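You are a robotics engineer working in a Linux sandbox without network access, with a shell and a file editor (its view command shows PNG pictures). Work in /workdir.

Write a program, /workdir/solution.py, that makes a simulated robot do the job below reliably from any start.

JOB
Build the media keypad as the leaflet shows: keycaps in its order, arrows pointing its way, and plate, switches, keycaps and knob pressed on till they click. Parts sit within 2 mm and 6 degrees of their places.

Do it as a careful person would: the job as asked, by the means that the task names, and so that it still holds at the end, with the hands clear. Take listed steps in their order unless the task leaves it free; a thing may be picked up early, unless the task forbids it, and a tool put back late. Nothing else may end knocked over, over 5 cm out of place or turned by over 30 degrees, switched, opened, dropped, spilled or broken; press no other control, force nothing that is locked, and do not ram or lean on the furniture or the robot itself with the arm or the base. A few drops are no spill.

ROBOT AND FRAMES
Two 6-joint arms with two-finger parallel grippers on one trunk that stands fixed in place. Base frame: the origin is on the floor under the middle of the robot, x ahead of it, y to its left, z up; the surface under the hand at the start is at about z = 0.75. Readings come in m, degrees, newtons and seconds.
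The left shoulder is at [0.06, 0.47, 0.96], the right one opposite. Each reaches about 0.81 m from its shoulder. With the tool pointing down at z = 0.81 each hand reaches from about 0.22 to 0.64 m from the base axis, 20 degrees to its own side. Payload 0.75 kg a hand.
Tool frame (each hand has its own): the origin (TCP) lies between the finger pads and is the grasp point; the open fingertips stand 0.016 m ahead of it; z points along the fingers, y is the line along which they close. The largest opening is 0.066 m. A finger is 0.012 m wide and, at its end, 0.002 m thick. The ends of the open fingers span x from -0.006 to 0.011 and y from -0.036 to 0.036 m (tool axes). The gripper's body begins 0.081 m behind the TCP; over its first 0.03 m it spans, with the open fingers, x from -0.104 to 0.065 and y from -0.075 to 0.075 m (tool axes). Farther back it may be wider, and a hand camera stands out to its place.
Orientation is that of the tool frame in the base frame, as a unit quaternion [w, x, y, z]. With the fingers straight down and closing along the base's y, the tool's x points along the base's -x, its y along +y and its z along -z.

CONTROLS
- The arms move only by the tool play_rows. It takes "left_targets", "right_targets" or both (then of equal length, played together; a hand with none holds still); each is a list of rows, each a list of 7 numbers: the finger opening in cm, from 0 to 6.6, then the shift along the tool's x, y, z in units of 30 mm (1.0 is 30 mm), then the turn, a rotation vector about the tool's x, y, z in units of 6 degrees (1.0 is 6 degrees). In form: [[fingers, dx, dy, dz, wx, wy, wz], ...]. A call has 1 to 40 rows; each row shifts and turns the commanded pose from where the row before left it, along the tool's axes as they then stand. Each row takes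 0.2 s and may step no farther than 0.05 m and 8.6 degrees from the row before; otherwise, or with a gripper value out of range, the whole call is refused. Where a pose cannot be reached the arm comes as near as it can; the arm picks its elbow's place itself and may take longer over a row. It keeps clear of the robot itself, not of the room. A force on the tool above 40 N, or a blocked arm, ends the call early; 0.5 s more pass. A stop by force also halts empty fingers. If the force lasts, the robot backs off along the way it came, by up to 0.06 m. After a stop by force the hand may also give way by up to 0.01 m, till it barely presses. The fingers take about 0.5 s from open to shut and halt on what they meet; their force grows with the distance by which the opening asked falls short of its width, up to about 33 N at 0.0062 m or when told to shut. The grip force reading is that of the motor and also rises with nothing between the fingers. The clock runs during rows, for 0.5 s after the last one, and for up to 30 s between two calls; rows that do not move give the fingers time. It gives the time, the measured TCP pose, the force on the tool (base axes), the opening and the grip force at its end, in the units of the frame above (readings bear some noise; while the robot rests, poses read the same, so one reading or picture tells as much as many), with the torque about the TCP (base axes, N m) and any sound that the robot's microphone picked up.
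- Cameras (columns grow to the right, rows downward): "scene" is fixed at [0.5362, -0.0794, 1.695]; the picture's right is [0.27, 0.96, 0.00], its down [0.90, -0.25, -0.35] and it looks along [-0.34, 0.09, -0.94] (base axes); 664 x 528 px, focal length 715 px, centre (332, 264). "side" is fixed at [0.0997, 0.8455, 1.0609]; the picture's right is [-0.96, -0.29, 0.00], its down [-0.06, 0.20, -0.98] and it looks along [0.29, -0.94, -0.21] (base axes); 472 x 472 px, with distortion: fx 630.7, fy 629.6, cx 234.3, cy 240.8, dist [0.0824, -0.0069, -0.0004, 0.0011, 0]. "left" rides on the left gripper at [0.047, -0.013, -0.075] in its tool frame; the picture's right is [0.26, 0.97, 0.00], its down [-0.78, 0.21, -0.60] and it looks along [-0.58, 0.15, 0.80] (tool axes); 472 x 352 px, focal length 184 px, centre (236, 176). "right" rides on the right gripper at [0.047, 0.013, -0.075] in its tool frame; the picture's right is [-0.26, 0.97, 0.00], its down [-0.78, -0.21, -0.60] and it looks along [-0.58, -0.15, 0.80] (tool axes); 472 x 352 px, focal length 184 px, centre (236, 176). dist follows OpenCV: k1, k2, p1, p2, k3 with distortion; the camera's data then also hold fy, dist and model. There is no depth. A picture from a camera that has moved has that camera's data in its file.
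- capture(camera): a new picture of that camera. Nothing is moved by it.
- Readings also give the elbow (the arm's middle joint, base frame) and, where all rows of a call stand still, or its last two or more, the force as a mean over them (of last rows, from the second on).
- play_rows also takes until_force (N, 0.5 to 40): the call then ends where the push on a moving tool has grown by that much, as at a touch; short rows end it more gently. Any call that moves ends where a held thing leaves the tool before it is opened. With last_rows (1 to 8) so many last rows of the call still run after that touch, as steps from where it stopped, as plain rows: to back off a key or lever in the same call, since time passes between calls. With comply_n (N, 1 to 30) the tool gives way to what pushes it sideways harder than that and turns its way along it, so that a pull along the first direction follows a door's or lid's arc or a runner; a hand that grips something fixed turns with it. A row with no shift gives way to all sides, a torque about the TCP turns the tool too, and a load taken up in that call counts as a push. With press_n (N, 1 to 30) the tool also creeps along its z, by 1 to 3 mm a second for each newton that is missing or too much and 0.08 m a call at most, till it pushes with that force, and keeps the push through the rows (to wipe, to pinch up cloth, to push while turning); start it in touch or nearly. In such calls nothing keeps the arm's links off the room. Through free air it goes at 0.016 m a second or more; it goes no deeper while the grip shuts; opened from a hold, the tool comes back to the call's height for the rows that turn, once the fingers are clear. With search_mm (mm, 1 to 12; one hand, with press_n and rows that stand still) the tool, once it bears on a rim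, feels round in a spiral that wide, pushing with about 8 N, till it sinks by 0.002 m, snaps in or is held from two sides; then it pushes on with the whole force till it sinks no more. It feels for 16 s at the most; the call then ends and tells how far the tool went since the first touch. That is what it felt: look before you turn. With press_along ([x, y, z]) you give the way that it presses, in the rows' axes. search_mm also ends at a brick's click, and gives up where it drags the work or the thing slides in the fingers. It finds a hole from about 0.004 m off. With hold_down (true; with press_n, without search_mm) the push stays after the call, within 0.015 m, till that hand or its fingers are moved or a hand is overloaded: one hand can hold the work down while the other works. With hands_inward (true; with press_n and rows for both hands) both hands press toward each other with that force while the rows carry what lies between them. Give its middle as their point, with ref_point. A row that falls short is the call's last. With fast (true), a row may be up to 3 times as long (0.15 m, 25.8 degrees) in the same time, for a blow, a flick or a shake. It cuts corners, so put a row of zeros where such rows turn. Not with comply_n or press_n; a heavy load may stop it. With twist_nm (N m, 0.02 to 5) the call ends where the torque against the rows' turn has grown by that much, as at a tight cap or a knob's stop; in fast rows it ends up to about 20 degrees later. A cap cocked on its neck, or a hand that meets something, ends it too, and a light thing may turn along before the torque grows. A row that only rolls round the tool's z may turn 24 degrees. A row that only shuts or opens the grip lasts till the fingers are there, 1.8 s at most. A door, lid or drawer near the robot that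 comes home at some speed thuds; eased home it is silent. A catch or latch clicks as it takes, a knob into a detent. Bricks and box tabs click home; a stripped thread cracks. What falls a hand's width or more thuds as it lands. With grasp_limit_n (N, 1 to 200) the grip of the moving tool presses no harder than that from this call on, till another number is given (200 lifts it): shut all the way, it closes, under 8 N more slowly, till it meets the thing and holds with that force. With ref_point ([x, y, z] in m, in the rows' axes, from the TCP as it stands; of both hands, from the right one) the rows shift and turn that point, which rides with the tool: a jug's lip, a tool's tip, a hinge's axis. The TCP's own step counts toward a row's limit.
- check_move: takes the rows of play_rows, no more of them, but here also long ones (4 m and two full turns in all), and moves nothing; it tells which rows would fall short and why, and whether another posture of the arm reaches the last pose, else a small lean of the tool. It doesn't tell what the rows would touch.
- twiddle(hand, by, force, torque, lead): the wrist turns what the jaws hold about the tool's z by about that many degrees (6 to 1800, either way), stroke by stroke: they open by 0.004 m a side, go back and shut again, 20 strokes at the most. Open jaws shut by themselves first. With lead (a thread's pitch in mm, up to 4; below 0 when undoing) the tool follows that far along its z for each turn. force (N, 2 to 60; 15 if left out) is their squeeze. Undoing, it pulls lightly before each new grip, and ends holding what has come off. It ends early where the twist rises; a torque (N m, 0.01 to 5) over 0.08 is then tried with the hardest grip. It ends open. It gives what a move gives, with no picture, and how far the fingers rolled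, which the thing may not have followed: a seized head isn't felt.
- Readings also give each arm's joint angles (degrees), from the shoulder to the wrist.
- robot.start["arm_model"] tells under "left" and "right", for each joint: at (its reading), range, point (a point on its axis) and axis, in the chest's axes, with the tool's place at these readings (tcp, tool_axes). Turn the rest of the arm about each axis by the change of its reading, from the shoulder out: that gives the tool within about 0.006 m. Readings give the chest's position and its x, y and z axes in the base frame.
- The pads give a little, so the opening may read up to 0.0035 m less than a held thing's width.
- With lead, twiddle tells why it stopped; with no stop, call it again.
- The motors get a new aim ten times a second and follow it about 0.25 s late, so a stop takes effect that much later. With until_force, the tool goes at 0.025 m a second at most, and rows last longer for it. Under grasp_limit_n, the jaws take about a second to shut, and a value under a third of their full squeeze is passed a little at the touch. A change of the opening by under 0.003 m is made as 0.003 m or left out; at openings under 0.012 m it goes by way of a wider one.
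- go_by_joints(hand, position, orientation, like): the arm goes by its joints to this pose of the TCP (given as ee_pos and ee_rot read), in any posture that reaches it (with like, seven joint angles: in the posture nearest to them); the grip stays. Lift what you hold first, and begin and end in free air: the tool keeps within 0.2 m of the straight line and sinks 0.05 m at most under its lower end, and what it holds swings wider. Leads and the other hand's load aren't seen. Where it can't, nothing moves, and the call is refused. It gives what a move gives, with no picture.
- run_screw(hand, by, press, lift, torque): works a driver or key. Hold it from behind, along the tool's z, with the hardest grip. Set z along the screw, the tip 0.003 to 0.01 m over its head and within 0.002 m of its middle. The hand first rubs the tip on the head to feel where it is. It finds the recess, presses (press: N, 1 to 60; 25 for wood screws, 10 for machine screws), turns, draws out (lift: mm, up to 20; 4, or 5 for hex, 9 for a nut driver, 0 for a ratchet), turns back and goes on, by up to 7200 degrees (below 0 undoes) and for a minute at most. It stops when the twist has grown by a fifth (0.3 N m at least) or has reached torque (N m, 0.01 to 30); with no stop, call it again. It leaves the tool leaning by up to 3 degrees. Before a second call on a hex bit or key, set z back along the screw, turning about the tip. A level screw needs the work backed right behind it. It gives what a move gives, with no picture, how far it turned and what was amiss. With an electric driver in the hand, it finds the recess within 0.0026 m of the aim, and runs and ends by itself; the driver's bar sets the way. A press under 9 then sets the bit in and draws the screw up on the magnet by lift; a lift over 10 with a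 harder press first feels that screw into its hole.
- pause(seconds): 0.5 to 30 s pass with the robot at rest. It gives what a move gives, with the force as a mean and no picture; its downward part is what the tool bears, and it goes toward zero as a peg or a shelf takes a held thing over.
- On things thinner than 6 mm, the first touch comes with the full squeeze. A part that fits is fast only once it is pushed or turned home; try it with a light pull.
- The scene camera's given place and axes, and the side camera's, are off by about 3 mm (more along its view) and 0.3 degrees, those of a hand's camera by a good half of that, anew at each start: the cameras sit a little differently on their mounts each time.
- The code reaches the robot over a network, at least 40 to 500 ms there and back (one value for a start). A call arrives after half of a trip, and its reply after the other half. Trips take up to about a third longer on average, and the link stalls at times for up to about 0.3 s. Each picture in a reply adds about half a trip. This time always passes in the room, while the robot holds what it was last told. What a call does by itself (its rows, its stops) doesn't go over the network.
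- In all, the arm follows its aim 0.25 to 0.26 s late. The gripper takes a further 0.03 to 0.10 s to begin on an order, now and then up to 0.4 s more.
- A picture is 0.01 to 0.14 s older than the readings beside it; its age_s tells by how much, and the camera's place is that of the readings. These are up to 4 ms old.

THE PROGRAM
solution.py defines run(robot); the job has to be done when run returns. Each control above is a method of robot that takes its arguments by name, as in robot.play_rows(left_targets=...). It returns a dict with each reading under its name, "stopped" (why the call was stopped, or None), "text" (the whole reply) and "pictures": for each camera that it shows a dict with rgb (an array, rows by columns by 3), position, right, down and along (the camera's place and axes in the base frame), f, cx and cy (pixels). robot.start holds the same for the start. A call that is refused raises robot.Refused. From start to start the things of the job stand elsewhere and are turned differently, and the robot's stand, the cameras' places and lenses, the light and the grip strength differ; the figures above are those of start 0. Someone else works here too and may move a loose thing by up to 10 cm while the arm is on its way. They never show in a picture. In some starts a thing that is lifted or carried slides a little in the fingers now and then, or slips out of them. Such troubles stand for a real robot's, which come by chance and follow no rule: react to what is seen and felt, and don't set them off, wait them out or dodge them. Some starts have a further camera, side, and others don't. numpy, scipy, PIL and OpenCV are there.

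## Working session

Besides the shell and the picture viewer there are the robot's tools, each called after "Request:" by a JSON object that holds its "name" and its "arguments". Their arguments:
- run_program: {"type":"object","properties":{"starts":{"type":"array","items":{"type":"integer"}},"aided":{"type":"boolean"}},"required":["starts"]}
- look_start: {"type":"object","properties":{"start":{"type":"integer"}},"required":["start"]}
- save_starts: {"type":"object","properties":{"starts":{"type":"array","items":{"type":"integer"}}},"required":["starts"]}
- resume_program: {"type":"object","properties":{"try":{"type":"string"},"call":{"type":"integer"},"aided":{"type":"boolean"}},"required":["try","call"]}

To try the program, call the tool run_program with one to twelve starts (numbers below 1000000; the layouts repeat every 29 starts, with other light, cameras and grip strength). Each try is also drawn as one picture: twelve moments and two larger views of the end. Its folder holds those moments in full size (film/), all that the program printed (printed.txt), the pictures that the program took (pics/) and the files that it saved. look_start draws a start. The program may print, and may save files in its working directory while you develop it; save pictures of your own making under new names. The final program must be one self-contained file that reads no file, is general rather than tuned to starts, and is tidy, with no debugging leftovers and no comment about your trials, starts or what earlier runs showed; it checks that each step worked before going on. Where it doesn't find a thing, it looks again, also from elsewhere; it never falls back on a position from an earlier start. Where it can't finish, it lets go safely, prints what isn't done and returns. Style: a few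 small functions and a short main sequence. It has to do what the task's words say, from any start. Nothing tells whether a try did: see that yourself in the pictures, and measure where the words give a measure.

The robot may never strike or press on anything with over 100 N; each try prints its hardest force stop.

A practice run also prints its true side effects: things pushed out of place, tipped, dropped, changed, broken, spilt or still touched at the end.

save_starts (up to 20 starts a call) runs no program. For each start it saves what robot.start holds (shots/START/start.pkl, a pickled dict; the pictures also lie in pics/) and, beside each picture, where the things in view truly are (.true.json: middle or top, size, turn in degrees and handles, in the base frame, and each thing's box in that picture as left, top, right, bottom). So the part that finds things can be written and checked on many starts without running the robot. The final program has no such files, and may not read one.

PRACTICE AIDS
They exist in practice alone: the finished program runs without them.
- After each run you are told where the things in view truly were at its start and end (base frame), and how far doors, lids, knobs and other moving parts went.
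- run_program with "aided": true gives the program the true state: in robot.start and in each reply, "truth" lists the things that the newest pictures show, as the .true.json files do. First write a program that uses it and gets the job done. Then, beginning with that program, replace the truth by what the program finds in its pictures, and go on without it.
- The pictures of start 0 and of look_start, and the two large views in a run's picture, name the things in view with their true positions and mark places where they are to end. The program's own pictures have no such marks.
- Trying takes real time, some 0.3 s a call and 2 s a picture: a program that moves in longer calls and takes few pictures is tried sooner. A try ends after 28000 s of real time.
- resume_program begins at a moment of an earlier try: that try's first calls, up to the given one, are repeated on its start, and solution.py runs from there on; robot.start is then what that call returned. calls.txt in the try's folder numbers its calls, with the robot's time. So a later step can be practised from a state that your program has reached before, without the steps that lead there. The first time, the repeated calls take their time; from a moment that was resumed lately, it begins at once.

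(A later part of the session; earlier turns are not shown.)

```bash
cd /workdir && sed -n 480,960p solution.py
```

```text
        self.shunned = []                   # poses of grasps that were begun and did not succeed
        self.mount = inv(self.forward(self.joints)) @ camera_pose(robot.start["pictures"][side])

    def forward(self, q):
        a = np.moveaxis(q, -1, 0)
        return (shift(self.shoulder) @ about(Z, a[0]) @ about(Y, a[1]) @ shift(UPPER_ARM) @ about(Y, a[2])
                @ shift(FOREARM * Z) @ about(Z, a[3]) @ about(Y, a[4]) @ shift(HAND * Z) @ about(Z, a[5]))

    def inverse(self, pose):
        x, y, z = np.moveaxis(pose[..., :3, 3] - HAND * pose[..., :3, 2] - self.shoulder, -1, 0)
        upper, crank = np.linalg.norm(UPPER_ARM), np.arctan2(UPPER_ARM[0], UPPER_ARM[2])
        bend = np.arccos(np.clip((x * x + y * y + z * z - upper ** 2 - FOREARM ** 2) / (2 * upper * FOREARM), -1, 1))
        swing = np.arctan2(y, x)
        pitch = np.arctan2(np.hypot(x, y), z) - np.arctan2(FOREARM * np.sin(bend), upper + FOREARM * np.cos(bend))
        wrist = about(Y, -pitch - bend) @ about(Z, -swing) @ pose
        return np.stack([swing, pitch - crank, bend + crank, np.arctan2(wrist[..., 1, 2], wrist[..., 0, 2]),
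                         tilt_of(wrist), np.arctan2(wrist[..., 2, 1], -wrist[..., 2, 0])], -1)

    def true_pose(self, q, error=None):
        error = self.error if error is None else error
        return shift(error[12:]) @ self.forward(q + error[:6])

    def true_mount(self, error=None):
        error = self.error if error is None else error
        return shift(error[6:9]) @ self.mount @ turn(error[9:12])

    def joints_for(self, pose):
        return self.inverse(shift(-self.error[12:]) @ pose) - self.error[:6]

    def reaches(self, pose):
        q = self.joints_for(pose)
        return ((q > LOWEST) & (q < HIGHEST)).all(-1)

    @property
    def pose(self):
        return self.true_pose(self.joints)

    def read(self, reply):
        w, *xyz = reply[self.side + "_ee_rot"]
        self.joints = self.inverse(shift(reply[self.side + "_ee_pos"]) @ turn(Rotation.from_quat([*xyz, w]).as_rotvec()))
        self.width, self.force = reply[self.side + "_width"], np.array(reply[self.side + "_wrist_force"])
        self.reply = reply

    def snap(self):
        """A picture of the hand camera, and the joints at which it was taken."""
        picture = self.robot.capture(camera=self.side)["pictures"][self.side]
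        return picture, self.joints

    def view(self, picture, q):
        fingers = [carry(inv(self.true_mount()), finger_corners(side, self.width)) for side in (-1, 1)]
        return View(picture, self.true_pose(q) @ self.true_mount(), fingers)

    def look(self):
        return self.view(*self.snap())

    def aim_for(self, q, sense=0):
        """The aim that brings the joints to q against weight and friction, when they turn in this sense (-1 to 1)."""
        reach = gap(backed(self.forward(q), HAND / MM)[..., :3, 3], self.shoulder)
        load = 1 + np.multiply.outer((reach - 0.4) / 0.55, [0, 1, 1, 0, 0, 0])
        return q + load * (self.lead.mean(0) + sense * (self.lead[1] - self.lead[0]) / 2)

    def order(self, control, aim, **arguments):
        """Calls one of the robot's controls that leaves the joints with this aim."""
        try:
            reply = control(**arguments)
        except self.robot.Refused as refusal:
            raise Declined(f"the {self.side} arm refused a move: {refusal}")
        self.read(reply)
        self.clicks += any(sound in reply["text"] for sound in ("snap", "click"))
        self.aim = self.joints if reply["stopped"] else aim
        if reply["stopped"]:
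            raise Stopped(f"the {self.side} arm was stopped: {reply['stopped']}")

    def swing(self, q):
        """Goes to these joint angles, all joints together."""
        aim = self.aim_for(q)
        pose, d = self.forward(aim), aim / DEG * [self.handed, 1, 1, self.handed, 1, self.handed]
        *xyz, w = Rotation.from_matrix(pose[:3, :3]).as_quat()
        try:
            self.order(self.robot.go_by_joints, aim, hand=self.side, position=pose[:3, 3].tolist(), orientation=[w, *xyz],
                       like=[*d[:2], 0, *d[2:]])
        except Declined:
            self.play([aim])

    def play(self, aims):
        """Plays rows through these joint aims, with more rows between those that lie far apart."""
        path = [self.aim]
        for aim in aims:
            path += list(np.linspace(path[-1], aim, rows_needed(self.forward(np.linspace(path[-1], aim, 9))) + 1)[1:])
        for first in range(0, len(path) - 1, 40):
            poses = self.forward(np.array(path[first:first + 41]))
            steps = inv(poses[:-1]) @ poses[1:]
            rows = np.c_[np.full(len(steps), min(self.grip * 100, 6.6)), steps[:, :3, 3] / 0.03, rotation_vector(steps) / (6 * DEG)]
            self.order(self.robot.play_rows, path[first + len(steps)], **{self.side + "_targets": rows.tolist()})

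    def slide(self, goal, step=15 * MM):
        """Goes straight to the goal."""
        start = self.pose
        swivel, way = rotation_vector(goal @ inv(start)), goal[:3, 3] - start[:3, 3]
        count = int(np.clip(np.ceil(max(np.linalg.norm(way) / step, np.linalg.norm(swivel) / (6 * DEG))), 1, 39))
        share = np.linspace(0, 1, count + 1)[:, None]
        path = self.joints_for(moved_to(turn(share * swivel) @ start, start[:3, 3] + share * way))
        self.play(self.aim_for(path[1:], np.clip(np.diff(path, axis=0) * count / (0.1 * DEG), -1, 1)))

    def settle(self, goal, onward, within=0.7 * MM):
        """Comes to rest at the goal with each joint turning as it will on its way onward, and learns from each miss."""
        q = self.joints_for(goal)
        way = self.joints_for(moved_to(goal, goal[:3, 3] + 4.5 * MM * onward)) - q
        sense = np.sign(way + np.array([1, 0, 0, 1, 0, 1]) * 0.1 * DEG)
        back = q - 0.7 * way - sense * 0.25 * DEG
        for gain in (0.65, 0.5, 0.4, 0.3, 0.3, 0.3, 0.3, 0.3, 0.3):
            self.play([self.aim_for(back, -1.3 * sense)] * 2 + list(self.aim_for(np.linspace(back, q, 4)[1:], sense)))
            lead = self.lead + gain * np.clip(q - self.joints, -DEG, DEG) * np.where([sense < 0, sense > 0], 1, 0.3)
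            self.lead = np.clip(lead, USUAL_LEAD - 1.5 * DEG, USUAL_LEAD + 1.5 * DEG)
            miss = (goal - self.pose)[:3, 3]
            if np.linalg.norm(miss - 0.7 * (miss @ onward) * onward) < within:
                break

    def push(self, rest, force, rows=4):
        """Aims the soft joints past `rest` so that the fingertips press straight down with this force."""
        tips = carry(self.true_pose(rest + np.vstack([np.zeros(6), np.eye(6) * 1e-4])), FINGERTIP)
        aim = self.aim_for(rest) - force * (tips[1:, 2] - tips[0, 2]) / 1e-4 / STIFFNESS
        self.play(np.linspace(self.aim, aim, rows + 1)[1:])

    def set_grip(self, width):
        self.grip = width
        self.play([self.aim])

    def holds(self):
        return self.part is not None and self.span - 3.6 < self.width / MM < self.span + 1.5

    def check_hold(self):
        if not self.holds():
            raise Trouble(f"the {self.part.name} is not in the {self.side} hand as it should be")

    def take(self, part, pose, width, middle):
        """Shuts the fingers on a bit of the part that lies at this pose; they centre that bit between them."""
        self.set_grip(0)
        held = inv(self.pose) @ pose
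        self.part, self.held, self.span = part, shift(-carry(held, middle) * Y) @ held, width
        self.check_hold()
        self.shunned.pop()

    def release(self):
        self.part = None
        self.set_grip((self.span + 11) * MM)


# ---------------------------------------------------------------- keeping clear of things

MARGINS = np.array([-2, 0, 1, 2, 3, 5, 8, 12])
LEAFLET_LEAN = 27 * DEG
TABLE_CORNER = np.array([360, -269, 0])         # near right, from the leaflet's foot
DETOURS = [(0, 0, 0), (15, 0, 0), (35, 0, 0), (35, 40, 40), (70, 20, 20), (70, 90, 90), (70, 90, 0), (70, 0, 90),
           (120, 60, 60), (120, 150, 150), (120, 150, 0), (120, 0, 150)]        # up, and toward the shoulder at either end


def along_outline(outline, spacing):
    return np.vstack([np.linspace(a, b, int(np.linalg.norm(b - a) / spacing) + 1, endpoint=False)
                      for a, b in zip(outline, np.roll(outline, -1, 0))])


def hand_points(width):
    """Points all over a hand whose fingers stand `width` apart; those of its body lie a little outside it."""
    layers = []
    for z in (16, 12, 8, 4, 0, -7, -14, -22, -31, -40, -60):
        back, front, thick = [np.interp(z, (-40, -20, 16), sizes) for sizes in ((-22, -14, -1.5), (31, 16, 8.5), (31, 18, 2))]
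        layers += [(oblong(front - back, thick, (front + back) / 2, side * (width / MM + thick) / 2), z, 9 - z / 2)
                   for side in (-1, 1)]
    for outline, levels in ((oblong(58, 158), (-77, -102)), (oblong(28, 56, 55), (-66, -92)),
                            (oblong(60, 70, -78), (-91, -138, -168)), (disc(100, corners=12), (-130, -170, -220))):
        layers += [(outline, z, 16) for z in levels]
    return np.vstack([at_height(along_outline(outline, max(spacing, 5)), z) for outline, z, spacing in layers])


class Relief:
    """How high things stand around the board, with their outlines widened by each of MARGINS (mm)."""

    ORIGIN = np.array([450, 600])

    def __init__(self, board, leaflet, blocks):
        self.to_board = inv(board)
        x, y = np.meshgrid(np.arange(-450, 600) * MM, np.arange(-600, 400) * MM)
        (ax, ay, _, a), (bx, by, _, b) = (inv(leaflet) @ board)[:2]
        behind, beside = bx * x + by * y + b, abs(ax * x + ay * y + a)
        height = (TABLE_Z + (beside < 0.215) * np.clip(behind / np.tan(LEAFLET_LEAN), 0, 0.27)).astype(np.float32)
        for pose, outline, top in blocks:
            cover = np.zeros(height.shape, np.uint8)
            cv2.fillConvexPoly(cover, self.cells(carry(pose, at_height(outline, 0))), 1)
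            np.maximum(height, pose[2, 3] + top * MM, out=height, where=cover > 0)
        self.heights = {margin: (cv2.dilate if margin > 0 else cv2.erode)(height, cv2.getStructuringElement(
            cv2.MORPH_ELLIPSE if margin < 5 else cv2.MORPH_RECT, (2 * abs(margin) + 1,) * 2)) for margin in MARGINS}

    def cells(self, points):
        return (carry(self.to_board, points)[..., :2] / MM + self.ORIGIN + 0.5).astype(np.int32)

    def tops(self, points, margins):
        column, row = np.moveaxis(self.cells(points).clip(0, [1049, 999]), -1, 0)
        return [self.heights[margin].take(row * 1050 + column) for margin in margins]

    def room(self, points):
        """The widest margin that each set of points keeps, or -9 where it runs into something."""
        return np.r_[-9, MARGINS][sum((points[..., 2] > top).all(-1) for top in self.tops(points, MARGINS))]


def travel(arm, goal, relief):
    """Takes the hand and what it holds to the goal, as low as is safe."""
    points, routes = hand_points(arm.grip), []
    if arm.part:
        points = np.vstack([hand_points(arm.width), carry(arm.held, arm.part.corners)])
    for rise, *pulls in DETOURS:
        lifted = [shift(rise * MM * Z + pull * MM * unit(arm.shoulder - pose[:3, 3])) @ pose
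                  for pose, pull in zip((arm.pose, goal), pulls)]
        stops = np.clip([arm.joints, *arm.joints_for(np.array(lifted + [goal]))], LOWEST, HIGHEST)
        path = np.vstack([np.linspace(a, b, count) for a, b, count in zip(stops, stops[1:], (5, 30, 5))])
        rooms = [relief.room(carry(arm.true_pose(path), points) - sag * MM * Z) for sag in (2, 12)]
        routes.append((np.sum((12 - np.array(rooms)) ** 2 * [[4], [1]]) + rise + max(pulls), rise, stops))
    _, rise, stops = min(routes, key=lambda route: route[0])
    arm.play(arm.aim_for(stops[1 if rise else 3:]))
    arm.swing(stops[-1])                # rows add up small errors, and this clears them


# ---------------------------------------------------------------- finding the board and calibrating

def top_view(view, image, frame, half, pixel):
    """The plane z = 0 of `frame` as seen from above, and the frame's x, y of each of its pixels."""
    grid = np.stack(np.meshgrid(*[np.arange(-h, h, pixel) for h in half]), -1)
    pixels = view.project(carry(frame, np.insert(grid, 2, 0, axis=-1).reshape(-1, 3))).reshape(grid.shape)
    return sample(image * view.open, pixels), grid


def find_board(view):
    """The pose of the project board: its x runs to the robot's right, its y away from the robot."""
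    found, (red, green, _) = [], np.moveaxis(view.image, -1, 0)
    for yaw in np.arange(-110, -69, 2) * DEG:
        frame = flat(0.4, 0.1, MAT_Z, yaw)
        mint, grid = top_view(view, np.clip((green - red) / (green + 40), -0.2, 0.2), frame, (0.65, 0.4), 3 * MM)
        pattern = np.pad(np.pad(np.zeros((55, 182), np.float32), 6, constant_values=1), 6, constant_values=-0.9)
        _, best, _, (column, row) = cv2.minMaxLoc(cv2.filter2D(mint, -1, pattern, borderType=cv2.BORDER_CONSTANT))
        found.append((best, frame @ shift([*grid[row, column], 0])))
    guess = max(found, key=lambda item: item[0])[1]
    place = lambda x: [inv(view.pose) @ guess @ flat(x[0], x[1], 0, x[2])]
    x, _ = align([(view, MAT_EDGES)], place, [0.01, 0.01, 2 * DEG], (6, 4, 2))
    x, quality = align([(view, MAT_EDGES), (view, RACK_EDGES)], lambda x: place(x) * 2, [0.01, 0.01, 2 * DEG], (2, 1.5), x)
    return guess @ flat(x[0], x[1], 0, x[2]), quality


def find_leaflet(view, board):
    """The pose of the middle of the leaflet's foot, at the height of the mat, from its border and the table's edges."""
    dx, dy, yaw = np.mgrid[-30:31:2, -18:19, -4:4.1:0.25].reshape(3, -1)
    poses = board @ shift(np.c_[dx, dy + 132, 0 * dx] * MM) @ about(Z, yaw * DEG)
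    red, _, blue = np.moveaxis(np.log(view.image + 5), -1, 0)

    def step(image, line, inward, most):
        inside, outside = [sample(image, view.project(carry(poses, (line + side * inward - 11 * Z) * MM))) for side in (2, -2)]
        return (inside - outside).clip(-most, most).sum(1)

    foot, side = np.linspace(-200 * X, 200 * X, 40), np.outer(np.arange(5, 60, 6), [0, np.sin(LEAFLET_LEAN), np.cos(LEAFLET_LEAN)])
    score = step(blue - red, foot, Y, 0.3) + step(blue - red, side - 210 * X, X, 0.3) + step(blue - red, side + 210 * X, -X, 0.3)
    score += step(red, np.linspace(TABLE_CORNER, TABLE_CORNER - 650 * X, 50), Y, 1)
    score += step(red, np.linspace(TABLE_CORNER, TABLE_CORNER + 260 * Y, 25), -X, 1)
    return poses[np.argmax(score - np.hypot(dx, 3 * dy) / 60)]


def spot_long_part(view, paint, board, edges, height, roll):
    """Poses at which the picture shows something like these edges beside this paint, this high over the mat and so far rolled."""
    level = np.median(edges[:, 2])
    frame, pixel, flat_edges = raised(board, height) @ shift(level * Z), 1.5 * MM, edges[abs(edges[:, 2] - level) < 6 * MM]
    (paint, grid), *tops = [top_view(view, image, frame, (0.39, 0.17), pixel) for image in (paint, *np.moveaxis(view.image, -1, 0))]
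    slopes = np.array([np.gradient(np.log(top + 20)) for top, _ in tops])
    lines = ((slopes[:, 1] + 1j * slopes[:, 0]) ** 2).sum(0)
    lines *= np.minimum(0.3 + 2 * cv2.blur(paint, (7, 7)), 1) / (abs(lines) + 0.03)
    lines = [cv2.GaussianBlur(half.copy(), (0, 0), 0.7) for half in (lines.real, lines.imag)]
    sight = (inv(frame) @ view.pose)[:3, 2]
    flatten = np.array([1, 1j, -(sight[0] + 1j * sight[1]) / min(sight[2], -0.5)])
    spins, scores = about(Z, np.arange(0, 360, 2) * DEG) @ about(X, roll) @ shift(-level * Z), []
    for spin in spins:
        cells = np.round(carry(spin, flat_edges[:, :3]) @ flatten / pixel) + 80 + 80j
        pattern = np.zeros((161, 161), complex)
        np.add.at(pattern, (cells.imag.astype(int), cells.real.astype(int)), -(rotate(spin, flat_edges[:, 3:6]) @ flatten) ** 2)
        scores.append(sum(cv2.filter2D(image, -1, half, borderType=cv2.BORDER_CONSTANT)
                          for image, half in zip(lines, (pattern.real, pattern.imag))))
    best, spin = np.max(scores, 0), np.argmax(scores, 0)
    guesses = [frame @ shift([*grid[peak], 0]) @ spins[spin[peak]] for peak in sorted(peaks(best, 2, 0), key=lambda peak: -best[peak])[:30]]
    return [guess @ half_turn for guess in guesses for half_turn in HALF_TURNS]


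def peaks(image, radius, least):
    return list(zip(*np.nonzero((image >= cv2.dilate(image, np.ones((2 * radius + 1,) * 2))) & (image > least))))


def fit_errors(arm, shots, board, marks):
    """Finds the arm's errors from hand-camera pictures of its fingertips, the board and `marks` (edges, rough pose)."""
    views, joints = [arm.view(*shot) for shot in shots], np.array([q for _, q in shots])
    fingers = View(dict(shots[0][0], rgb=np.percentile([picture["rgb"] for picture, _ in shots], 80, axis=0)))
    marks = [(MAT_EDGES, board), (RACK_EDGES, board)] + marks
    spread = np.r_[ERROR_SPREAD, [0] * 6, [3 * MM, 3 * MM, DEG] * (len(marks) - 2)]
    sights = [(fingers, FINGER_EDGES)] + [(view, edges) for edges, _ in marks for view in views]

    def place(x):
        cameras = inv(arm.true_pose(joints, x[:15]) @ arm.true_mount(x[:15]))
        poses = [pose @ flat(dx, dy, 0, yaw) for (_, pose), (dx, dy, yaw) in zip(marks, x[15:].reshape(-1, 3))]
        return np.concatenate([[inv(arm.true_mount(x[:15]))]] + [cameras @ pose for pose in poses])

    x = np.zeros(len(spread))
    for count, reaches in ((1, (12, 9, 6, 4, 2)), (1 + len(views), (35, 30, 25, 18, 12, 8, 5)),
                           (len(sights), (10, 7, 5, 4, 3, 2, 2, 1.5))):
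        x, quality = align(sights[:count], place, spread + 1e-9, reaches, x)
    return x[:15], quality


def parking(arm):
    """The arm's joints when it is drawn in, and when it is then swung outward, out of the scene camera's sight."""
    eye, swings = np.array(arm.robot.start["pictures"]["scene"]["position"]), np.sign(arm.shoulder[1]) * np.arange(0, 121, 15) * DEG
    bases = shift(arm.shoulder) @ about(Z, swings)
    poses = bases @ pointing_down([0.18, 0, 0.04], 0)
    stops = arm.inverse(poses)
    elbows, wrists = carry(bases @ about(Y, stops[:, 1]), UPPER_ARM), carry(poses, -HAND * Z)
    limbs = np.linspace([bases[:, :3, 3], elbows, wrists], [elbows, wrists, poses[:, :3, 3]], 5, axis=1).reshape(15, -1, 1, 3) - eye
    radii = np.r_[[0.05] * 5, [0.04] * 5, 0.06, 0.08, 0.11, 0.08, 0.05][:, None, None]
    sights = unit(at_height(np.mgrid[230:581:30, -280:481:30].reshape(2, -1).T, MAT_Z / MM) - eye)
    hidden = ((np.linalg.norm(np.cross(limbs, sights), axis=-1) < radii) & ((limbs * sights).sum(-1) > 0)).any(0).mean(-1)
    return stops[0], stops[np.argmin(hidden + 0.01 * abs(swings))]


def calibrate(arm, board, marks):
    """Looks at the board from several sides and learns how the arm's readings are off."""
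    side, shots, arm.error = np.sign(arm.shoulder[1]), [], 0 * arm.error
    stops = [(200, -70, 150, 0, 0), (180, -30, 110, -60, 20), (180, -30, 100, 60, -10), (70, -60, 120, 50, 15),
             (70, -40, 100, -50, -10), (0, -70, 150, 0, 25), (0, -20, 100, 70, 0), (-80, -50, 110, -30, 10),
             (130, -50, 90, -85, 0), (130, -40, 130, 20, -15)]
    for along, across, height, yaw, lean in stops:
        point = carry(board, np.array([-side * (along + 40 * (side < 0)), across, height]) * MM)
        out = (point - arm.shoulder) * [1, 1, 0]
        point -= unit(out) * max(0, np.linalg.norm(out) - 0.53)
        point[0] = np.clip(point[0], 0.26, 1)
        goal = pointing_down(point, np.arctan2(out[1], out[0]) + yaw * DEG, -lean * DEG)
        if arm.reaches(goal):
            arm.swing(arm.joints_for(goal))
            shots.append(arm.snap())
    arm.error, quality = fit_errors(arm, shots, board, marks)
    if quality < 0.3:
        raise Trouble(f"the {arm.side} hand's camera does not show the board as expected")


# ---------------------------------------------------------------- recognising small parts

def to_segment(points, a, b):
    """The squared distance from the segment between a and b."""
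    x, y, (dx, dy) = points[..., 0] - a[0], points[..., 1] - a[1], b - a
    share = np.clip((x * dx + y * dy) / (dx * dx + dy * dy + 1e-9), 0, 1)
    return (x - share * dx) ** 2 + (y - share * dy) ** 2


def find_paints(view, board):
    """Notes for each pixel how likely it shows each of PAINTS, and any thing at all. The mat sets the white balance."""
    level = np.log(view.image + 5)
    hue = level[..., ::2] - level[..., 1:2]
    spots = view.project(carry(board, at_height(np.mgrid[-285:286:5, -95:96:5].reshape(2, -1).T, 0)))
    on_mat = sample(hue, spots)[(sample(view.open, spots) > 0.99) & (sample(view.image, spots).max(1) < 245)]
    mat = MINT
    for spread in (0.15, 0.08, 0.04):
        weights = np.exp(-((on_mat - mat) ** 2).sum(1) / spread ** 2 / 2)
        mat = (weights @ on_mat + 1e-3 * MINT) / (weights.sum() + 1e-3)
    hue -= (mat - MINT).astype(np.float32)
    depth = np.linalg.norm(hue, axis=2)
    misfit = [to_segment(hue, 0.55 * np.float32(full), 4 * np.float32(full)) / (0.04 + 0.14 * depth) ** 2 for full in HUES.values()]
    misfit += [(depth / 0.065) ** 2, np.minimum(to_segment(hue, MINT, WOOD), to_segment(hue, WOOD, PLYWOOD)) / 0.05 ** 2]
    *hues, grey, ground = np.exp(-np.minimum(misfit, 50) / 2).astype(np.float32)
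    light = level.mean(2)
    light -= cv2.blur(light * ground, (45, 45)) / (cv2.blur(ground, (45, 45)) + 1e-9)
    pale, dark, lit = 1 / (1 + np.exp([-5 * (light + 0.8), 6 * (light + 0.5), -8 * (light + 0.65)]))
    scale = view.open / (sum(hues) + grey + ground + 0.03)
    view.shares = np.dstack([*hues, grey * pale, grey * dark + ground * (1 - lit), ground * lit]) * scale[..., None]
    view.cover = (sum(hues) + grey) * scale


def likeness(view, skin, poses):
    """For each pose, the area (mm²) on which the picture shows the part's paints rather than the ground."""
    placed = (inv(view.pose) @ poses).astype(np.float32)
    facing = np.maximum(-np.einsum("ni,nij->nj", unit(placed[:, :3, 3]), placed[:, :3, :3]) @ skin[:, 3:6].T, 0)
    rows, columns, count = view.shares.shape
    column, row = np.moveaxis(view.pixels(carry(placed, skin[:, :3])).astype(np.int32), -1, 0)
    cell = (row.clip(0, rows - 1) * columns + column.clip(0, columns - 1)) * count
    return (facing * (view.shares.take(cell + skin[:, 6].astype(int)) - view.shares.take(cell + count - 1))).sum(1)


def off_board(board, points):
    """How far (mm) the points lie outside the board's outline."""
    return (abs(carry(inv(board), points)[..., :2]) / MM - [295, 105]).max(-1)


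def floor_under(board, points):
    return board[2, 3] - (off_board(board, points) > 2) * (MAT_Z - TABLE_Z)


def grounded(kind, poses, floor):
    """These poses, raised or lowered till the part stands on the floor."""
    return shift(np.multiply.outer(floor - carry(poses, kind.corners)[..., 2].min(-1), Z)) @ poses


def lying(kind, board, rest, guesses):
    """Poses of a part that rests at this tilt, for rows of x, y, yaw and lean about x and y."""
    points = guesses[:, :3] * [1, 1, 0]
    poses = turn(guesses[:, [3, 4, 2]] * [1, 1, 0]) @ about(Z, guesses[:, 2]) @ about(Y, rest * DEG)
    poses[:, :3, 3] = points - poses[:, :3, 2] * kind.middle * MM
    return grounded(kind, poses, floor_under(board, points))


def search(views, board, point, kind, rest, leaning, random):
    """The likeliest pose near the point for a part that lies at this tilt, or leans from there."""
    skin = kind.skin[::5] * [1, 1, 1, 5, 5, 5, 1]
    spread = np.array([5 * MM, 5 * MM, 2, 0.45 * leaning, 0.45 * leaning])
    best = np.array([[*point[:2], 0, 0, 0]])
    for count, keep in ((600, 24), (300, 12), (200, 8), (150, 5), (100, 1)):
        guesses = np.vstack([best, np.resize(best, (count, 5)) + random.normal(size=(count, 5)) * spread])
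        poses = lying(kind, board, rest, guesses)
        in_edge = abs(off_board(board, centre(kind, poses)) - 4) < 2 - leaning
        scores = np.mean([likeness(view, skin, poses) for view in views], 0) - 0.5 * (gap(guesses, point) / MM) ** 2
        scores -= 999 * (in_edge | (np.hypot(*guesses[:, 3:].T) > 55 * DEG))
        best = guesses[np.argsort(-scores)[:keep]]
        spread = np.minimum(spread * 0.55, [2 * MM, 2 * MM, 0.3, 0.2, 0.2])
    return lying(kind, board, rest, best)[0]


def centre(kind, pose):
    return carry(pose, kind.middle * MM * Z)


def mark_contrast(views, kind, poses):
    """How clearly (-1 to 1) the pictures show the part's mark, for each alias of its pose in them."""
    points, normal, paints = kind.marked[:, :3], unit(kind.marked[0, 3:6]), kind.marked[:, 6]
    mark = paints != paints[0]
    total, weight = 0, 0.5
    for view, pose in zip(views, poses):
        pixels = view.project(carry(pose @ kind.aliases, points))
        inked = np.log(sample(view.image, pixels) + 5) @ INKS[PAINTS[int(paints[mark][0])]]
        step = inked[:, mark].mean(1) - inked[:, ~mark].mean(1)
        facing = rotate(pose @ kind.aliases, normal) @ unit(view.pose[:3, 3] - centre(kind, pose))
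        facing = np.clip(facing - 0.3, 0, 1) * sample(view.open, pixels).mean(1) ** 4
        total, weight = total + facing * np.tanh(2.5 * (step - 0.22)), weight + facing
    return total / weight


def fit_part(views, kind, guess, leaning):
    """Refines the pose by the part's edges, with each view a little off; gives how well it explains them, and the pose."""
    middle = shift(centre(kind, guess))
    spread = np.r_[np.array([6, 6, 6] if leaning else [1, 1, 6]) * DEG, np.tile([1.8, 1.8, 0.4], len(views)) * MM]
    poses = lambda x: shift(x[3:].reshape(-1, 3)) @ middle @ turn(x[:3]) @ inv(middle) @ guess
    place = lambda x: inv([view.pose for view in views]) @ poses(x)
    sights = [(view, kind.edges) for view in views]
    x, _ = align(sights, place, spread, (4, 3, 2))
    guess = guess @ kind.aliases[np.argmax(mark_contrast(views, kind, poses(x)))]
    x, quality = align(sights, place, spread, (2, 1.5), x)
    paints = np.mean([likeness(view, kind.skin, pose[None]) for view, pose in zip(views, poses(x))])
    pose = moved_to(poses(x)[0], poses(x)[:, :3, 3].mean(0))
    looks = paints / 700 + 0.2 * mark_contrast(views, kind, poses(x))[0]
    return quality + looks - 0.17 * leaning + 0.05 * upright(pose) - 0.07 * (kind is SWITCH), pose


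def upright(pose):
    return tilt_of(pose) < 15 * DEG


def readings(views, board, point, kinds):
    """What may lie at the point: rows of score, kind and pose."""
    paints = np.mean([paints_at(view, point + np.mgrid[-8:9:2, -8:9:2, 0:1].reshape(3, -1).T * MM) for view in views], 0)
    found, random = [], np.random.default_rng(0)
    for kind in kinds:
        for rest, leaning in 2 * [(rest, False) for rest in kind.rests] + 3 * [(0, True), (0, True), (kind.rests[-1], True)] + [(kind.rests[1], True)]:
            if resemblance(kind, paints) > 0.3:
                score, pose = fit_part(views, kind, search(views, board, point, kind, rest, leaning, random), leaning)
                found.append((score, kind, grounded(kind, pose, floor_under(board, centre(kind, pose)))))
    return found


def propped_readings(views, board, point, kind):
    """Like `readings`, for a keycap that leans on the rack or on a stand."""
    found, spots = [], [spot for spot in board @ WALL_SPOTS if gap(spot[:3, 3], point) < 10 * MM]
    for spot, tilt, back in itertools.product(spots, (100, 115, 130, 145), (0, 2.5)):
        guess = spot @ shift(-back * MM * X) @ about(Y, tilt * DEG) @ shift(-kind.middle * MM * Z)
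```

```bash
cd /workdir && sed -n 960,1420p solution.py
```

```text
        guess = spot @ shift(-back * MM * X) @ about(Y, tilt * DEG) @ shift(-kind.middle * MM * Z)
        score, pose = fit_part(views, kind, grounded(kind, guess, MAT_Z), True)
        found.append((score + 0.19, kind, grounded(kind, pose, MAT_Z)))
    return found


def paints_at(view, points):
    column, row = view.project(points).astype(int).clip(0, np.array(view.open.shape[::-1]) - 1).T
    return view.shares[row, column].mean(0)


def resemblance(kind, paints):
    """How well (0 to 1) a mix of paints suits this kind of part."""
    own = np.bincount(kind.skin[:, 6].astype(int), minlength=len(PAINTS)) / len(kind.skin)
    return np.sqrt(own * paints / (paints[:-1].sum() + 1e-3)).sum()


# ---------------------------------------------------------------- what lies where

@dataclass(eq=False)
class Big:
    """One of the long parts. Its frame lies in the middle of its underside."""
    name: str
    edges: np.ndarray
    blocks: list            # outlines and their heights
    width: float
    hold: float             # the height of the fingertips on it
    height: float           # at which it lies over the mat at first
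    handle: tuple = None    # x, width and hold of a bit by which it can be lifted from above, however it lies
    pose: np.ndarray = None
    home: np.ndarray = None
    lost: bool = False      # whether it may no longer lie at its pose

    @property
    def corners(self):
        return at_height(along_outline(oblong(160, self.width), 8), 0)

    def paint_in(self, view, board):
        """How likely each pixel shows the part's colour."""
        find_paints(view, board)
        green = view.shares[..., PAINTS.index("green")]
        rack = view.covered_by(carry(board, at_height(RACK, 6.2)))
        return green if self.edges is CIRCUIT_EDGES else (view.cover - green) * (1 - rack)

    def painted(self, view, paint, pose):
        inside = at_height(along_outline(oblong(150, 36), 5), np.median(self.edges[:, 2]) / MM)
        return sample(paint, view.project(carry(pose, inside))).mean()

    def on_stands(self):
        return (self.home is not None and gap(self.pose[:3, 3], self.home[:3, 3]) < 20 * MM
                and abs(carry(inv(self.home) @ self.pose, self.corners)[:, 2]).max() < 4 * MM)

    def lies_at(self, places):
        ends = at_height(oblong(146, 24), 0)
        return np.linalg.norm(carry(places, ends) - carry(self.pose, ends), axis=-1).max(-1).min() < 3.7 * MM


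@dataclass(eq=False)
class Thing:
    """A loose small part; its kind and pose are known once it has been looked at closely."""
    point: np.ndarray
    paints: np.ndarray
    kind: Kind = None
    pose: np.ndarray = None

    def block(self):
        if self.pose is None:
            return shift(self.point), disc(21), 9
        corners = carry(self.pose, self.kind.corners) / MM
        return np.eye(4), cv2.convexHull(corners[:, :2].astype(np.float32))[:, 0], corners[:, 2].max()


class Bench:
    """The robot's two arms, and what it knows of the things before it."""

    def __init__(self, robot):
        self.robot = robot
        self.arms = self.left, self.right = Arm(robot, "left"), Arm(robot, "right")
        self.plate = Big("plate", PLATE_EDGES, [(oblong(160, 46), 5)], 46, 0.3, 8, (69.7, 20.3, 1))
        self.circuit = Big("circuit board", CIRCUIT_EDGES, [(oblong(154, 40), 1.6), (disc(16, KNOB_X), 20)], 40, -3.5, 8,
                           (KNOB_X, 12, 2.6))
        self.keypad = Big("case", CASE_EDGES, [(oblong(160, 46), 14), (oblong(66, 34), 19), (oblong(150, 4), 25)], 46, 4, 0)
        self.big, self.loose, self.first_view = [self.plate, self.circuit, self.keypad], [], None
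        self.wary, self.tips = False, 0     # whether a part may have fallen on the keypad, and how often that was tilted

    def relief(self, without=None, fixed_only=False):
        blocks = [(self.board, oblong(590, 210), 0), (self.board, RACK, 6.2),
                  (np.eye(4), oblong(354, 2000), 850),                          # the robot's stand
                  (self.leaflet, oblong(1200, 300, 0, 178), 25),                # tools beside the leaflet
                  (self.leaflet, oblong(320, 300, -460, -60), 40)]              # the dish
        blocks += [(self.board, stand, 8) for stand in STANDS]
        blocks += [(part.pose, *block) for part in self.big if part is not without for block in part.blocks]
        blocks += [thing.block() for thing in self.loose if thing is not without and not fixed_only]
        return Relief(self.board, self.leaflet, blocks)

    def over_rack(self, point):
        return bool((abs(carry(inv(self.board), point)[:2] / MM - RACK.mean(0)) < np.ptp(RACK, axis=0) / 2 + 3).all())

    def sort_out(self, view):
        """Keeps the paints over the bare mat or table, bright ones over the dark rack, and those that stand out from the floor."""
        pixels = np.stack(np.meshgrid(*[np.arange(size) + 0.5 for size in view.open.shape[::-1]]), -1)
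        x, y, _ = np.moveaxis(carry(inv(self.leaflet), view.hits(pixels, TABLE_Z)) / MM, -1, 0)
        fixed, behind = self.relief(fixed_only=True), np.zeros(x.shape)
        for level in MAT_Z + np.array([2, 6, 12, 18, 24, 31, 38]) * MM:
            points = view.hits(pixels, level)
            top = fixed.tops(points, [2])[0]
            behind = np.maximum(behind, (top - MAT_Z) * (top > level) * (points[..., 0] > 0.185))
        low = (x > -295) & (x < 385) & (y > -300) & (y < np.where(abs(x) < 216, -1, 25)) & (behind < 7 * MM)
        bare, past_edge = low & (behind == 0), np.maximum(x - TABLE_CORNER[0], TABLE_CORNER[1] - y) + 3
        find_paints(view, self.board)
        floor = ((past_edge > 0) * view.open)[..., None]
        usual = cv2.blur(view.shares * floor, (61, 61)) / (cv2.blur(floor, (61, 61))[..., None] + 1e-6)
        view.shares = np.maximum(view.shares - floor * usual, 0)
        view.shares[..., :-1] *= low[..., None]
        view.shares[~bare, -3:-1] = view.shares[~bare, -3:-1] ** 3 * [1, 0]
        cover = np.where(bare & (past_edge < 0), view.cover, view.shares[..., :-1].sum(2) * (past_edge < 4))
        view.cover = np.clip(2.5 * cover - 1.25, 0, 1)
        return view

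    def note_loose(self, view, near=None, steepest=42 * DEG):
        """Brings the list of loose parts up to date with this view. Around `near` it adds none that may be mere glare."""
        steep = lambda point: unit(view.pose[:3, 3] - point)[2] > np.cos(steepest)
        patch = np.mgrid[-4:5:2, -4:5:2, 0:1].reshape(3, -1).T * MM
        self.sort_out(view)
        self.loose = [thing for thing in self.loose
                      if not (steep(thing.point) and paints_at(view, thing.point + patch)[-1] > 0.9)]
        frame = self.board @ shift([20 * MM, 0, 5 * MM])
        cover, grid = top_view(view, view.cover, frame, (0.36, 0.17), 1.5 * MM)
        cover = cv2.GaussianBlur(cover, (0, 0), 3)
        cover -= np.maximum(*[cv2.morphologyEx(cover, cv2.MORPH_OPEN, np.ones(line)) for line in ((1, 41), (41, 1))])
        for peak in sorted(peaks(cover, 4, 0.23), key=lambda peak: -cover[peak]):
            point = carry(frame, [*grid[peak], 0])
            paints = paints_at(view, point + patch)
            point = view.hits(view.project(point), floor_under(self.board, point) + 6 * MM)
            wanted = near is None or gap(point, near) < 50 * MM and paints[PAINTS.index("white")] < 0.8 * paints[:-1].sum()
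            if wanted and steep(point) and all(gap(point, thing.point) > 13 * MM for thing in self.loose):
                self.loose.append(Thing(point, paints))
        return view

    def spot_big(self, view, part):
        """The two likeliest poses of a long part in a picture from afar; a lost one may lean."""
        paint = part.paint_in(view, self.board)
        if part.lost and view.changed is not None:
            paint = np.maximum(view.changed * (paint + 1), 2 * paint * view.covered_by(carry(part.pose, part.corners)))
        homes = [other.home for other in self.big if other is not part and other.pose is not None and not other.lost and other.on_stands()]

        def worth(fit):
            pose, quality = fit
            own = part.home is not None and gap(pose[:3, 3], part.home[:3, 3]) < 12 * MM
            taken = any(gap(pose[:3, 3], home[:3, 3]) < 40 * MM for home in homes)
            edge_on = pose[:3, 2] @ unit(view.pose[:3, 3] - pose[:3, 3]) < 0.2
            odd = np.clip((off_board(self.board, pose[:3, 3]) + 15) / 100, 0, 0.3) + 0.09 * tilt_of(pose) + edge_on
            return quality + 0.3 * part.painted(view, paint, pose) + 0.15 * own - 0.3 * taken - odd

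        rolls, give = ((-45, -22, 0, 22, 45), 5) if part.lost else ((0,), 0.1)
        guesses = [guess for roll in rolls for guess in spot_long_part(view, paint, self.board, part.edges, part.height, roll * DEG)]
        fits = [refine([view], part.edges, guess, (2, 2, 0.1, give, give, 1.5), (3, 2, 1.5)) for guess in guesses]
        best, *others = [pose for pose, _ in sorted(fits, key=worth, reverse=True)]
        return best, max(others, key=lambda pose: gap(pose[:3, 3], best[:3, 3]) > 15 * MM or abs(pose[:3, 0] @ best[:3, 0]) < 0.95)

    def scene(self):
        view = View(self.robot.capture(camera="scene")["pictures"]["scene"])
        self.first_view = self.first_view or view
        change = np.log((view.image + 20) / (self.first_view.image + 20))
        view.changed = np.clip(np.linalg.norm(change - np.median(change, (0, 1)), axis=2) / 0.15 - 0.5, 0, 1)
        return view

    def park(self, *arms):
        for arm in arms:
            drawn_in, parked = parking(arm)
            if not np.allclose(arm.joints, parked, atol=4 * DEG):
                travel(arm, arm.true_pose(drawn_in), self.relief())
                arm.swing(parked)

    def use(self, arm):
        """Takes the other arm out of this one's way, and this one back from its side."""
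        self.park(self.left if arm is self.right else self.right)
        drawn_in, parked = parking(arm)
        if np.allclose(arm.joints, parked, atol=4 * DEG):
            arm.swing(drawn_in)
        return arm

    def survey(self):
        self.park(*self.arms)
        self.loose = []
        return self.note_loose(self.scene(), steepest=70 * DEG)

    def get_ready(self):
        """Finds the board and the things on it, and calibrates both arms against them."""
        for arm in self.arms:
            for joints in parking(arm):
                arm.swing(joints)
        view = self.scene()
        self.board, quality = find_board(view)
        if quality < 0.25:
            raise Trouble("the project board is not to be seen")
        self.leaflet = find_leaflet(view, self.board)
        self.plate.home, self.circuit.home = self.board @ shift(np.array([[-195, -45, 8], [-195, 45, 8]]) * MM)
        for part in self.big:
            part.pose, _ = self.spot_big(view, part)
        self.note_loose(view, steepest=70 * DEG)
        for arm in (self.right, self.left):
            calibrate(self.use(arm), self.board, [(part.edges, part.pose) for part in self.big])


# ---------------------------------------------------------------- choosing grasps

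APPROACH = 30               # mm along the fingers
REGRASP = 10                # the cost of setting a part down and taking it anew
YAWS, LEANS, SLANTS = np.arange(0, 360, 30), np.arange(-50, 51, 5), np.arange(0, 360, 5)


def gripping(height, slant=0.0, depth=0.0, x=0.0):
    """The tool's pose in a part's frame, its tips `depth` past the point at this height."""
    return pointing_down(np.array([x, 0, height]) * MM, 0, slant) @ shift(depth * MM * Z - FINGERTIP)


def opening(kind):
    return (kind.width + 8) * MM


def strain(arm, poses):
    """How awkward these poses are for the arm; infinite where it cannot come and go."""
    q = np.array([arm.joints_for(each) for each in (poses, backed(poses, APPROACH), raised(poses, 25))])
    slack = np.minimum(q - LOWEST, HIGHEST - q).min(0) / DEG
    cost = np.exp(-slack.clip(0) / [2, 2, 11, 10, 5, 4]) @ [4, 4, 16, 4, 4, 4] + 8 * (1 + poses[..., 2, 2])
    for failure in arm.shunned:
        cost += 12 * (abs(poses - failure) < [0.4, 0.4, 0.4, 12 * MM]).all((-2, -1))
    return np.where((slack > 0).all(-1) & (poses[..., 2, 2] < -0.5), cost, np.inf)


def effort(arm, poses, relief, width):
    """The strain of these poses, plus a cost for how near the hand comes to other things."""
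    cost = strain(arm, poses)
    room = relief.room(carry(poses[cost < np.inf], hand_points(width)))
    cost[cost < np.inf] += np.where(room < -2, np.inf, 16 * np.exp(-room / 2))
    return cost


def free_spots(bench, relief):
    """Clear places on the mat, spread out from where both hands reach."""
    points = carry(bench.board, at_height(np.mgrid[-270:271:6, -78:79:6].reshape(2, -1).T, 0))
    room = relief.room(points[:, None] + at_height(np.vstack([disc(26, corners=16), disc(12, corners=6)]), 1))
    order = np.argsort(abs(points[:, 1]) + abs(points[:, 0] - 0.33) / 2 - room * 0.01)
    spots = []
    for point in points[order][room[order] >= 5]:
        if all(gap(point, spot) > 25 * MM for spot in spots):
            spots.append(point)
    return shift(spots[:30])


def wall_spots(bench, relief):
    spots = bench.board @ WALL_SPOTS
    return spots[relief.room(carry(spots, at_height(np.mgrid[-16:1:4, -12:13:4].reshape(2, -1).T, -7))) >= 2]


class Regrasps:
    """The cheapest ways of getting a held part upright into the left hand by setting it down and taking it anew.

    A grasp's slant is the angle between the fingers and the part's own down, about the line along which they close.
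    """

    def __init__(self, bench, kind, relief):
        free = free_spots(bench, relief)
        self.spots = np.concatenate([free, wall_spots(bench, relief)]) if PROPPED in kind.rests else free
        poses = self.spots[:, None, None] @ about(Z, YAWS * DEG)[:, None] @ gripping(4.5, LEANS * DEG)
        self.efforts = np.array([effort(arm, poses, relief, opening(kind)) for arm in bench.arms])     # arm, spot, yaw, lean
        straight = np.max([np.roll(self.efforts[0, :, :, len(LEANS) // 2], 3 * i, 1) for i in range(4)], 0)
        at_wall = (np.arange(len(self.spots)) >= len(free))[:, None]
        self.holding = np.full((2, len(SLANTS)), np.inf)                                              # arm, slant
        for _ in range(5):
            self.letting_go = np.full((len(SLANTS), *straight.shape), np.inf)                          # tilt, spot, yaw
            for rest in kind.rests:
                taking = [(self.efforts + self.holding[:, None, None, np.round((LEANS - tilt) / 5).astype(int) % 72]).min((0, 3))
                          for tilt in (rest, -rest)]
                lying_so = np.minimum(taking[0], np.roll(taking[1], 6, 1))
                if rest in (0, 180):
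                    lying_so = np.minimum(lying_so, np.roll(lying_so, 3, 1))
                if rest == 0:
                    lying_so = np.minimum(lying_so, straight)
                lying_so = np.where(at_wall & (YAWS == 0) if rest == PROPPED else ~at_wall, lying_so, np.inf)
                for tilt, cost in ((rest, lying_so), (-rest, np.roll(lying_so, 6, 1))):
                    topple = (wrap(SLANTS - tilt, 360) / (8 if rest else 17)) ** 4
                    self.letting_go = np.minimum(self.letting_go, REGRASP + cost + topple[:, None, None])
            self.holding = np.array([[self.placings(hand, slant).min() for slant in SLANTS] for hand in (0, 1)])

    def placings(self, hand, slant):
        """The whole cost by spot, yaw and lean at which this hand may set the part down."""
        return self.efforts[hand] + np.moveaxis(self.letting_go[np.round((LEANS - slant) / 5).astype(int) % 72], 0, -1)

    def best_placing(self, hand, slant):
        costs = self.placings(hand, slant)
        spot, yaw, lean = np.unravel_index(np.argmin(costs), costs.shape)
        return self.spots[spot] @ pointing_down(0 * Z, YAWS[yaw] * DEG, LEANS[lean] * DEG)


def choose_grasp(bench, thing, seat, reluctance):
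    """The arm and grasp with which best to take the part, and that grasp's effort; `reluctance` weighs against regrasps."""
    kind, relief = thing.kind, bench.relief(without=thing)
    turns = about(Z, np.linspace(0, 2 * np.pi, max(4, kind.turns), endpoint=False))
    fitting = strain(bench.left, seat @ HALF_TURNS @ gripping(kind.hold)).clip(0, 999)
    grasps = turns @ gripping(kind.hold)
    costs = effort(bench.left, thing.pose @ grasps, relief, opening(kind))
    costs += [fitting[0], np.inf, fitting[1], np.inf] if kind.turns == 1 else fitting.min()
    options = [(costs - fitting.min(), bench.left, grasps)]
    if options[0][0].min() > REGRASP + reluctance:
        for arm, onward in zip(bench.arms, Regrasps(bench, kind, relief).holding):
            for x, height, fault in [(0, 4.5, 0), (0, 7.8, 8)] + [(-4, 4.5, 4), (4, 4.5, 4)] * (kind is not KNOB):
                grasps = turns[:, None] @ gripping(kind.middle, SLANTS * DEG, max(kind.middle - height, -0.8), x)
                costs = effort(arm, thing.pose @ grasps, relief, opening(kind)) + onward + fault + reluctance
                options.append((costs.ravel(), arm, grasps.reshape(-1, 4, 4)))
    costs, arm, grasps = min(options, key=lambda option: option[0].min())
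    grasp = grasps[np.argmin(costs)]
    return arm, grasp, effort(arm, thing.pose @ grasp[None], relief, opening(kind))[0] if costs.min() < np.inf else np.inf


def choose_any_grasp(bench, thing):
    """Like `choose_grasp`, for a hemmed-in part that may be taken by any two sides or corners; also gives the opening."""
    relief, corners, options = bench.relief(without=thing), carry(thing.pose, thing.kind.corners), []
    low = corners[:, 2].min()
    for spin in about(Z, np.arange(0, 360, 10) * DEG):
        tools = shift([*thing.point[:2], low]) @ spin @ gripping(max(4.5, (thing.point[2] - low) / MM - 2), LEANS * DEG)
        width = 2 * abs((corners - thing.point) @ spin[:3, 1]).max() + 6 * MM
        for arm in bench.arms:
            costs = effort(arm, tools, relief, width) + (width - opening(thing.kind)) / (2 * MM)
            options.append((arm, inv(thing.pose) @ tools[np.argmin(costs)], costs.min(), width))
    return min(options, key=lambda option: option[2])


def seated_tools(bench, seat):
    """The poses at which the left hand, with its fingers across the keypad, has the part that it holds in the seat."""
    arm = bench.left
    tools = seat @ about(Z, np.linspace(0, 2 * np.pi, arm.part.turns, endpoint=False)) @ inv(arm.held)
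    across = abs(tools[:, 1, 1])
    return bench.keypad.pose @ tools[(across > max(0.95, across.max() - 1e-3)) & (tools[:, 2, 2] < -0.95)]


# ---------------------------------------------------------------- looking at small parts and moving them

def look_at(bench, arm, point, distance, earlier=()):
    """A view of the point with the fingers this far from it, from another side than the earlier views."""
    relief = bench.relief()
    yaw, lean = np.mgrid[0:360:15, -40:41:20].reshape(2, -1) * DEG
    poses = np.concatenate([pointing_down(point, yaw, lean) @ shift(np.array([x, 0, -distance]) * MM) for x in (-8, -45)])
    sights = unit((poses @ arm.true_mount())[:, :3, 3] - point)
    cost = abs(arm.joints_for(poses) - arm.joints).max(1) + 100 * ~arm.reaches(poses) + np.repeat([0, 4], len(yaw))
    cost -= relief.room(carry(raised(poses, -10), hand_points(45 * MM)))
    cost += 8 * np.maximum(0, np.arccos(sights[:, 2]) - (45 if earlier else 25) * DEG)
    for view in earlier:
        cost += 8 * np.maximum(0, 35 * DEG - np.arccos(np.clip(sights @ unit(view.pose[:3, 3] - point), -1, 1)))
    arm.grip = 45 * MM
    travel(arm, poses[np.argmin(cost)], relief)
    return arm.look()


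def inspect(bench, thing):
    """Finds out what the thing is and how it lies, or strikes it from the list."""
    left, right = [gap(thing.point, arm.shoulder) for arm in bench.arms]
    arm = bench.use(bench.left if left < max(0.58, right) else bench.right)
    floors = [bench.board] + [raised(bench.board, 6.2)] * bench.over_rack(thing.point)
    views = [bench.note_loose(look_at(bench, arm, thing.point, 50), thing.point)]
    while thing in bench.loose and len(views) < 4:
        views.append(bench.note_loose(look_at(bench, arm, thing.point, 50, views), thing.point))
        found = [reading for floor in floors for reading in readings(views, floor, thing.point, [thing.kind] if thing.kind else KINDS)]
        for kind in {kind for _, kind, _ in found if PROPPED in kind.rests}:
            found += propped_readings(views, bench.board, thing.point, kind)
        score, kind, pose = max(found, key=lambda reading: reading[0], default=(0, None, None))
        if score < 0.3:
            break
        rivals = [rival for rival, other, lie in found
                  if other is not kind or lie[:3, 2] @ pose[:3, 2] < 0.95 or abs(lie[2, 3] - pose[2, 3]) > 4 * MM]
        if len(views) == 4 or score > max(rivals, default=0) + 0.1:
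            thing.kind, thing.pose, thing.point = kind, pose, centre(kind, pose)
            return
    bench.loose = [other for other in bench.loose if other is not thing]


def overviews(bench, arms):
    """Pictures of the whole table, each searched for loose parts: the scene camera's, then those of these hands."""
    yield bench.survey()
    for arm in arms:
        for x, y in itertools.product((-230, -100, 30) if arm is bench.left else (290, 160), (-55, 55)):
            yield bench.note_loose(look_at(bench, bench.use(arm), carry(bench.board, np.array([x, y, 0]) * MM), 100))


def find(bench, kind, count=1):
    """A loose part of this kind whose pose is known. It looks on till it has seen `count` of them."""
    for _ in itertools.chain([None], overviews(bench, bench.arms)):
        for _ in range(20):
            known, unknown = [[thing for thing in bench.loose if thing.kind is wanted] for wanted in (kind, None)]
            if len(known) >= count and known[-1].pose is not None:
                return known[-1]
            if len(known) >= count:
                inspect(bench, known[-1])
            elif unknown:               # glare can hide a colour, so it may be any of them
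                inspect(bench, max(unknown, key=lambda thing: resemblance(kind, thing.paints)))
    raise Missing(f"a {kind.name} is missing")


def measure_held(arm, view):
    """Brings the pose of the held small part up to date from this picture, and checks which way its mark points."""
    arm.check_hold()
    kind, guess, fits = arm.part, arm.pose @ arm.held, []
    frame = moved_to(arm.pose, centre(kind, guess))
    for swings, spread, doubt in (([0], (1.5, 0.7, 1, 2, 4, 2), 0), ([-20, 0, 20], (3, 1, 2, 3, 6, 3), 0.05)):
        for swing, (turned, alias) in itertools.product(swings, enumerate(kind.aliases)):
            pose, quality = locate(view, kind.edges, frame @ about(Y, swing * DEG) @ inv(frame) @ guess @ alias, spread, frame)
            fits.append((quality - doubt - 0.04 * bool(turned), pose))
        score, pose = max(fits, key=lambda fit: fit[0])
        if score > 0.3:
            break
    arm.held = inv(arm.pose) @ pose


def reach_for(bench, arm, thing, grasp, width):
    """Puts the open fingers around the part; gives the part's pose as it was seen last."""
    arm.grip = width + 10 * MM
    travel(bench.use(arm), backed(thing.pose @ grasp, APPROACH), bench.relief())
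    view = bench.note_loose(arm.look(), thing.point)
    pose, quality = locate(view, thing.kind.edges, thing.pose, (2.5, 2.5, 0.2, 1, 1, 3), shift(thing.point))
    if quality < 0.15 or thing not in bench.loose:
        raise Trouble(f"the {thing.kind.name} is no longer where it was")
    arm.grip, goal = width, pose @ grasp
    arm.shunned.append(goal)
    arm.slide(backed(goal, 15), 5 * MM)
    arm.settle(backed(goal, 12), goal[:3, 2], MM)
    unloaded = arm.force[2]
    arm.slide(goal, 3 * MM)
    miss = (inv(arm.pose) @ goal)[:3, 3] / MM
    if miss[2] > 2.5 and arm.force[2] > unloaded + 6:
        raise Trouble(f"the fingers met something on their way to the {thing.kind.name}")
    if np.linalg.norm(miss) > 1.2:
        arm.play([arm.aim + np.clip(arm.joints_for(goal) - arm.joints, -0.5 * DEG, 0.5 * DEG)])
    bench.loose.remove(thing)
    return pose


def pick_up(bench, arm, thing, grasp):
    kind, pose = thing.kind, reach_for(bench, arm, thing, grasp, opening(thing.kind))
    if kind is SWITCH:
        arm.set_grip(0)
        if arm.width < 14.15 * MM:          # the fingers are on its sloping lid, from where it can shoot out
            arm.set_grip(opening(kind))
            arm.slide(backed(arm.pose, -1.8), MM)
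    arm.take(kind, pose, kind.width, kind.middle * MM * Z)
    arm.slide(raised(backed(arm.pose, 10), 20))
    measure_held(arm, arm.look())


def set_down(bench, arm):
    """Sets the held part down on a free spot, turned as far toward upright as the hand can; gives it as a loose thing."""
    kind, held, relief = arm.part, arm.held, bench.relief()
    slant = np.arctan2(held[0, 2], -held[2, 2]) / DEG
    tool = Regrasps(bench, kind, relief).best_placing(bench.arms.index(arm), slant)
    pose = grounded(kind, shift(tool[:3, 3] - centre(kind, tool @ held)) @ tool @ held, MAT_Z)
    goal = pose @ inv(held)
    travel(arm, raised(backed(goal, 12), 12), relief)
    arm.slide(backed(goal, 10))
    arm.settle(backed(goal, 6), goal[:3, 2], MM)
    arm.check_hold()
    arm.slide(backed(goal, -1), 2 * MM)
```

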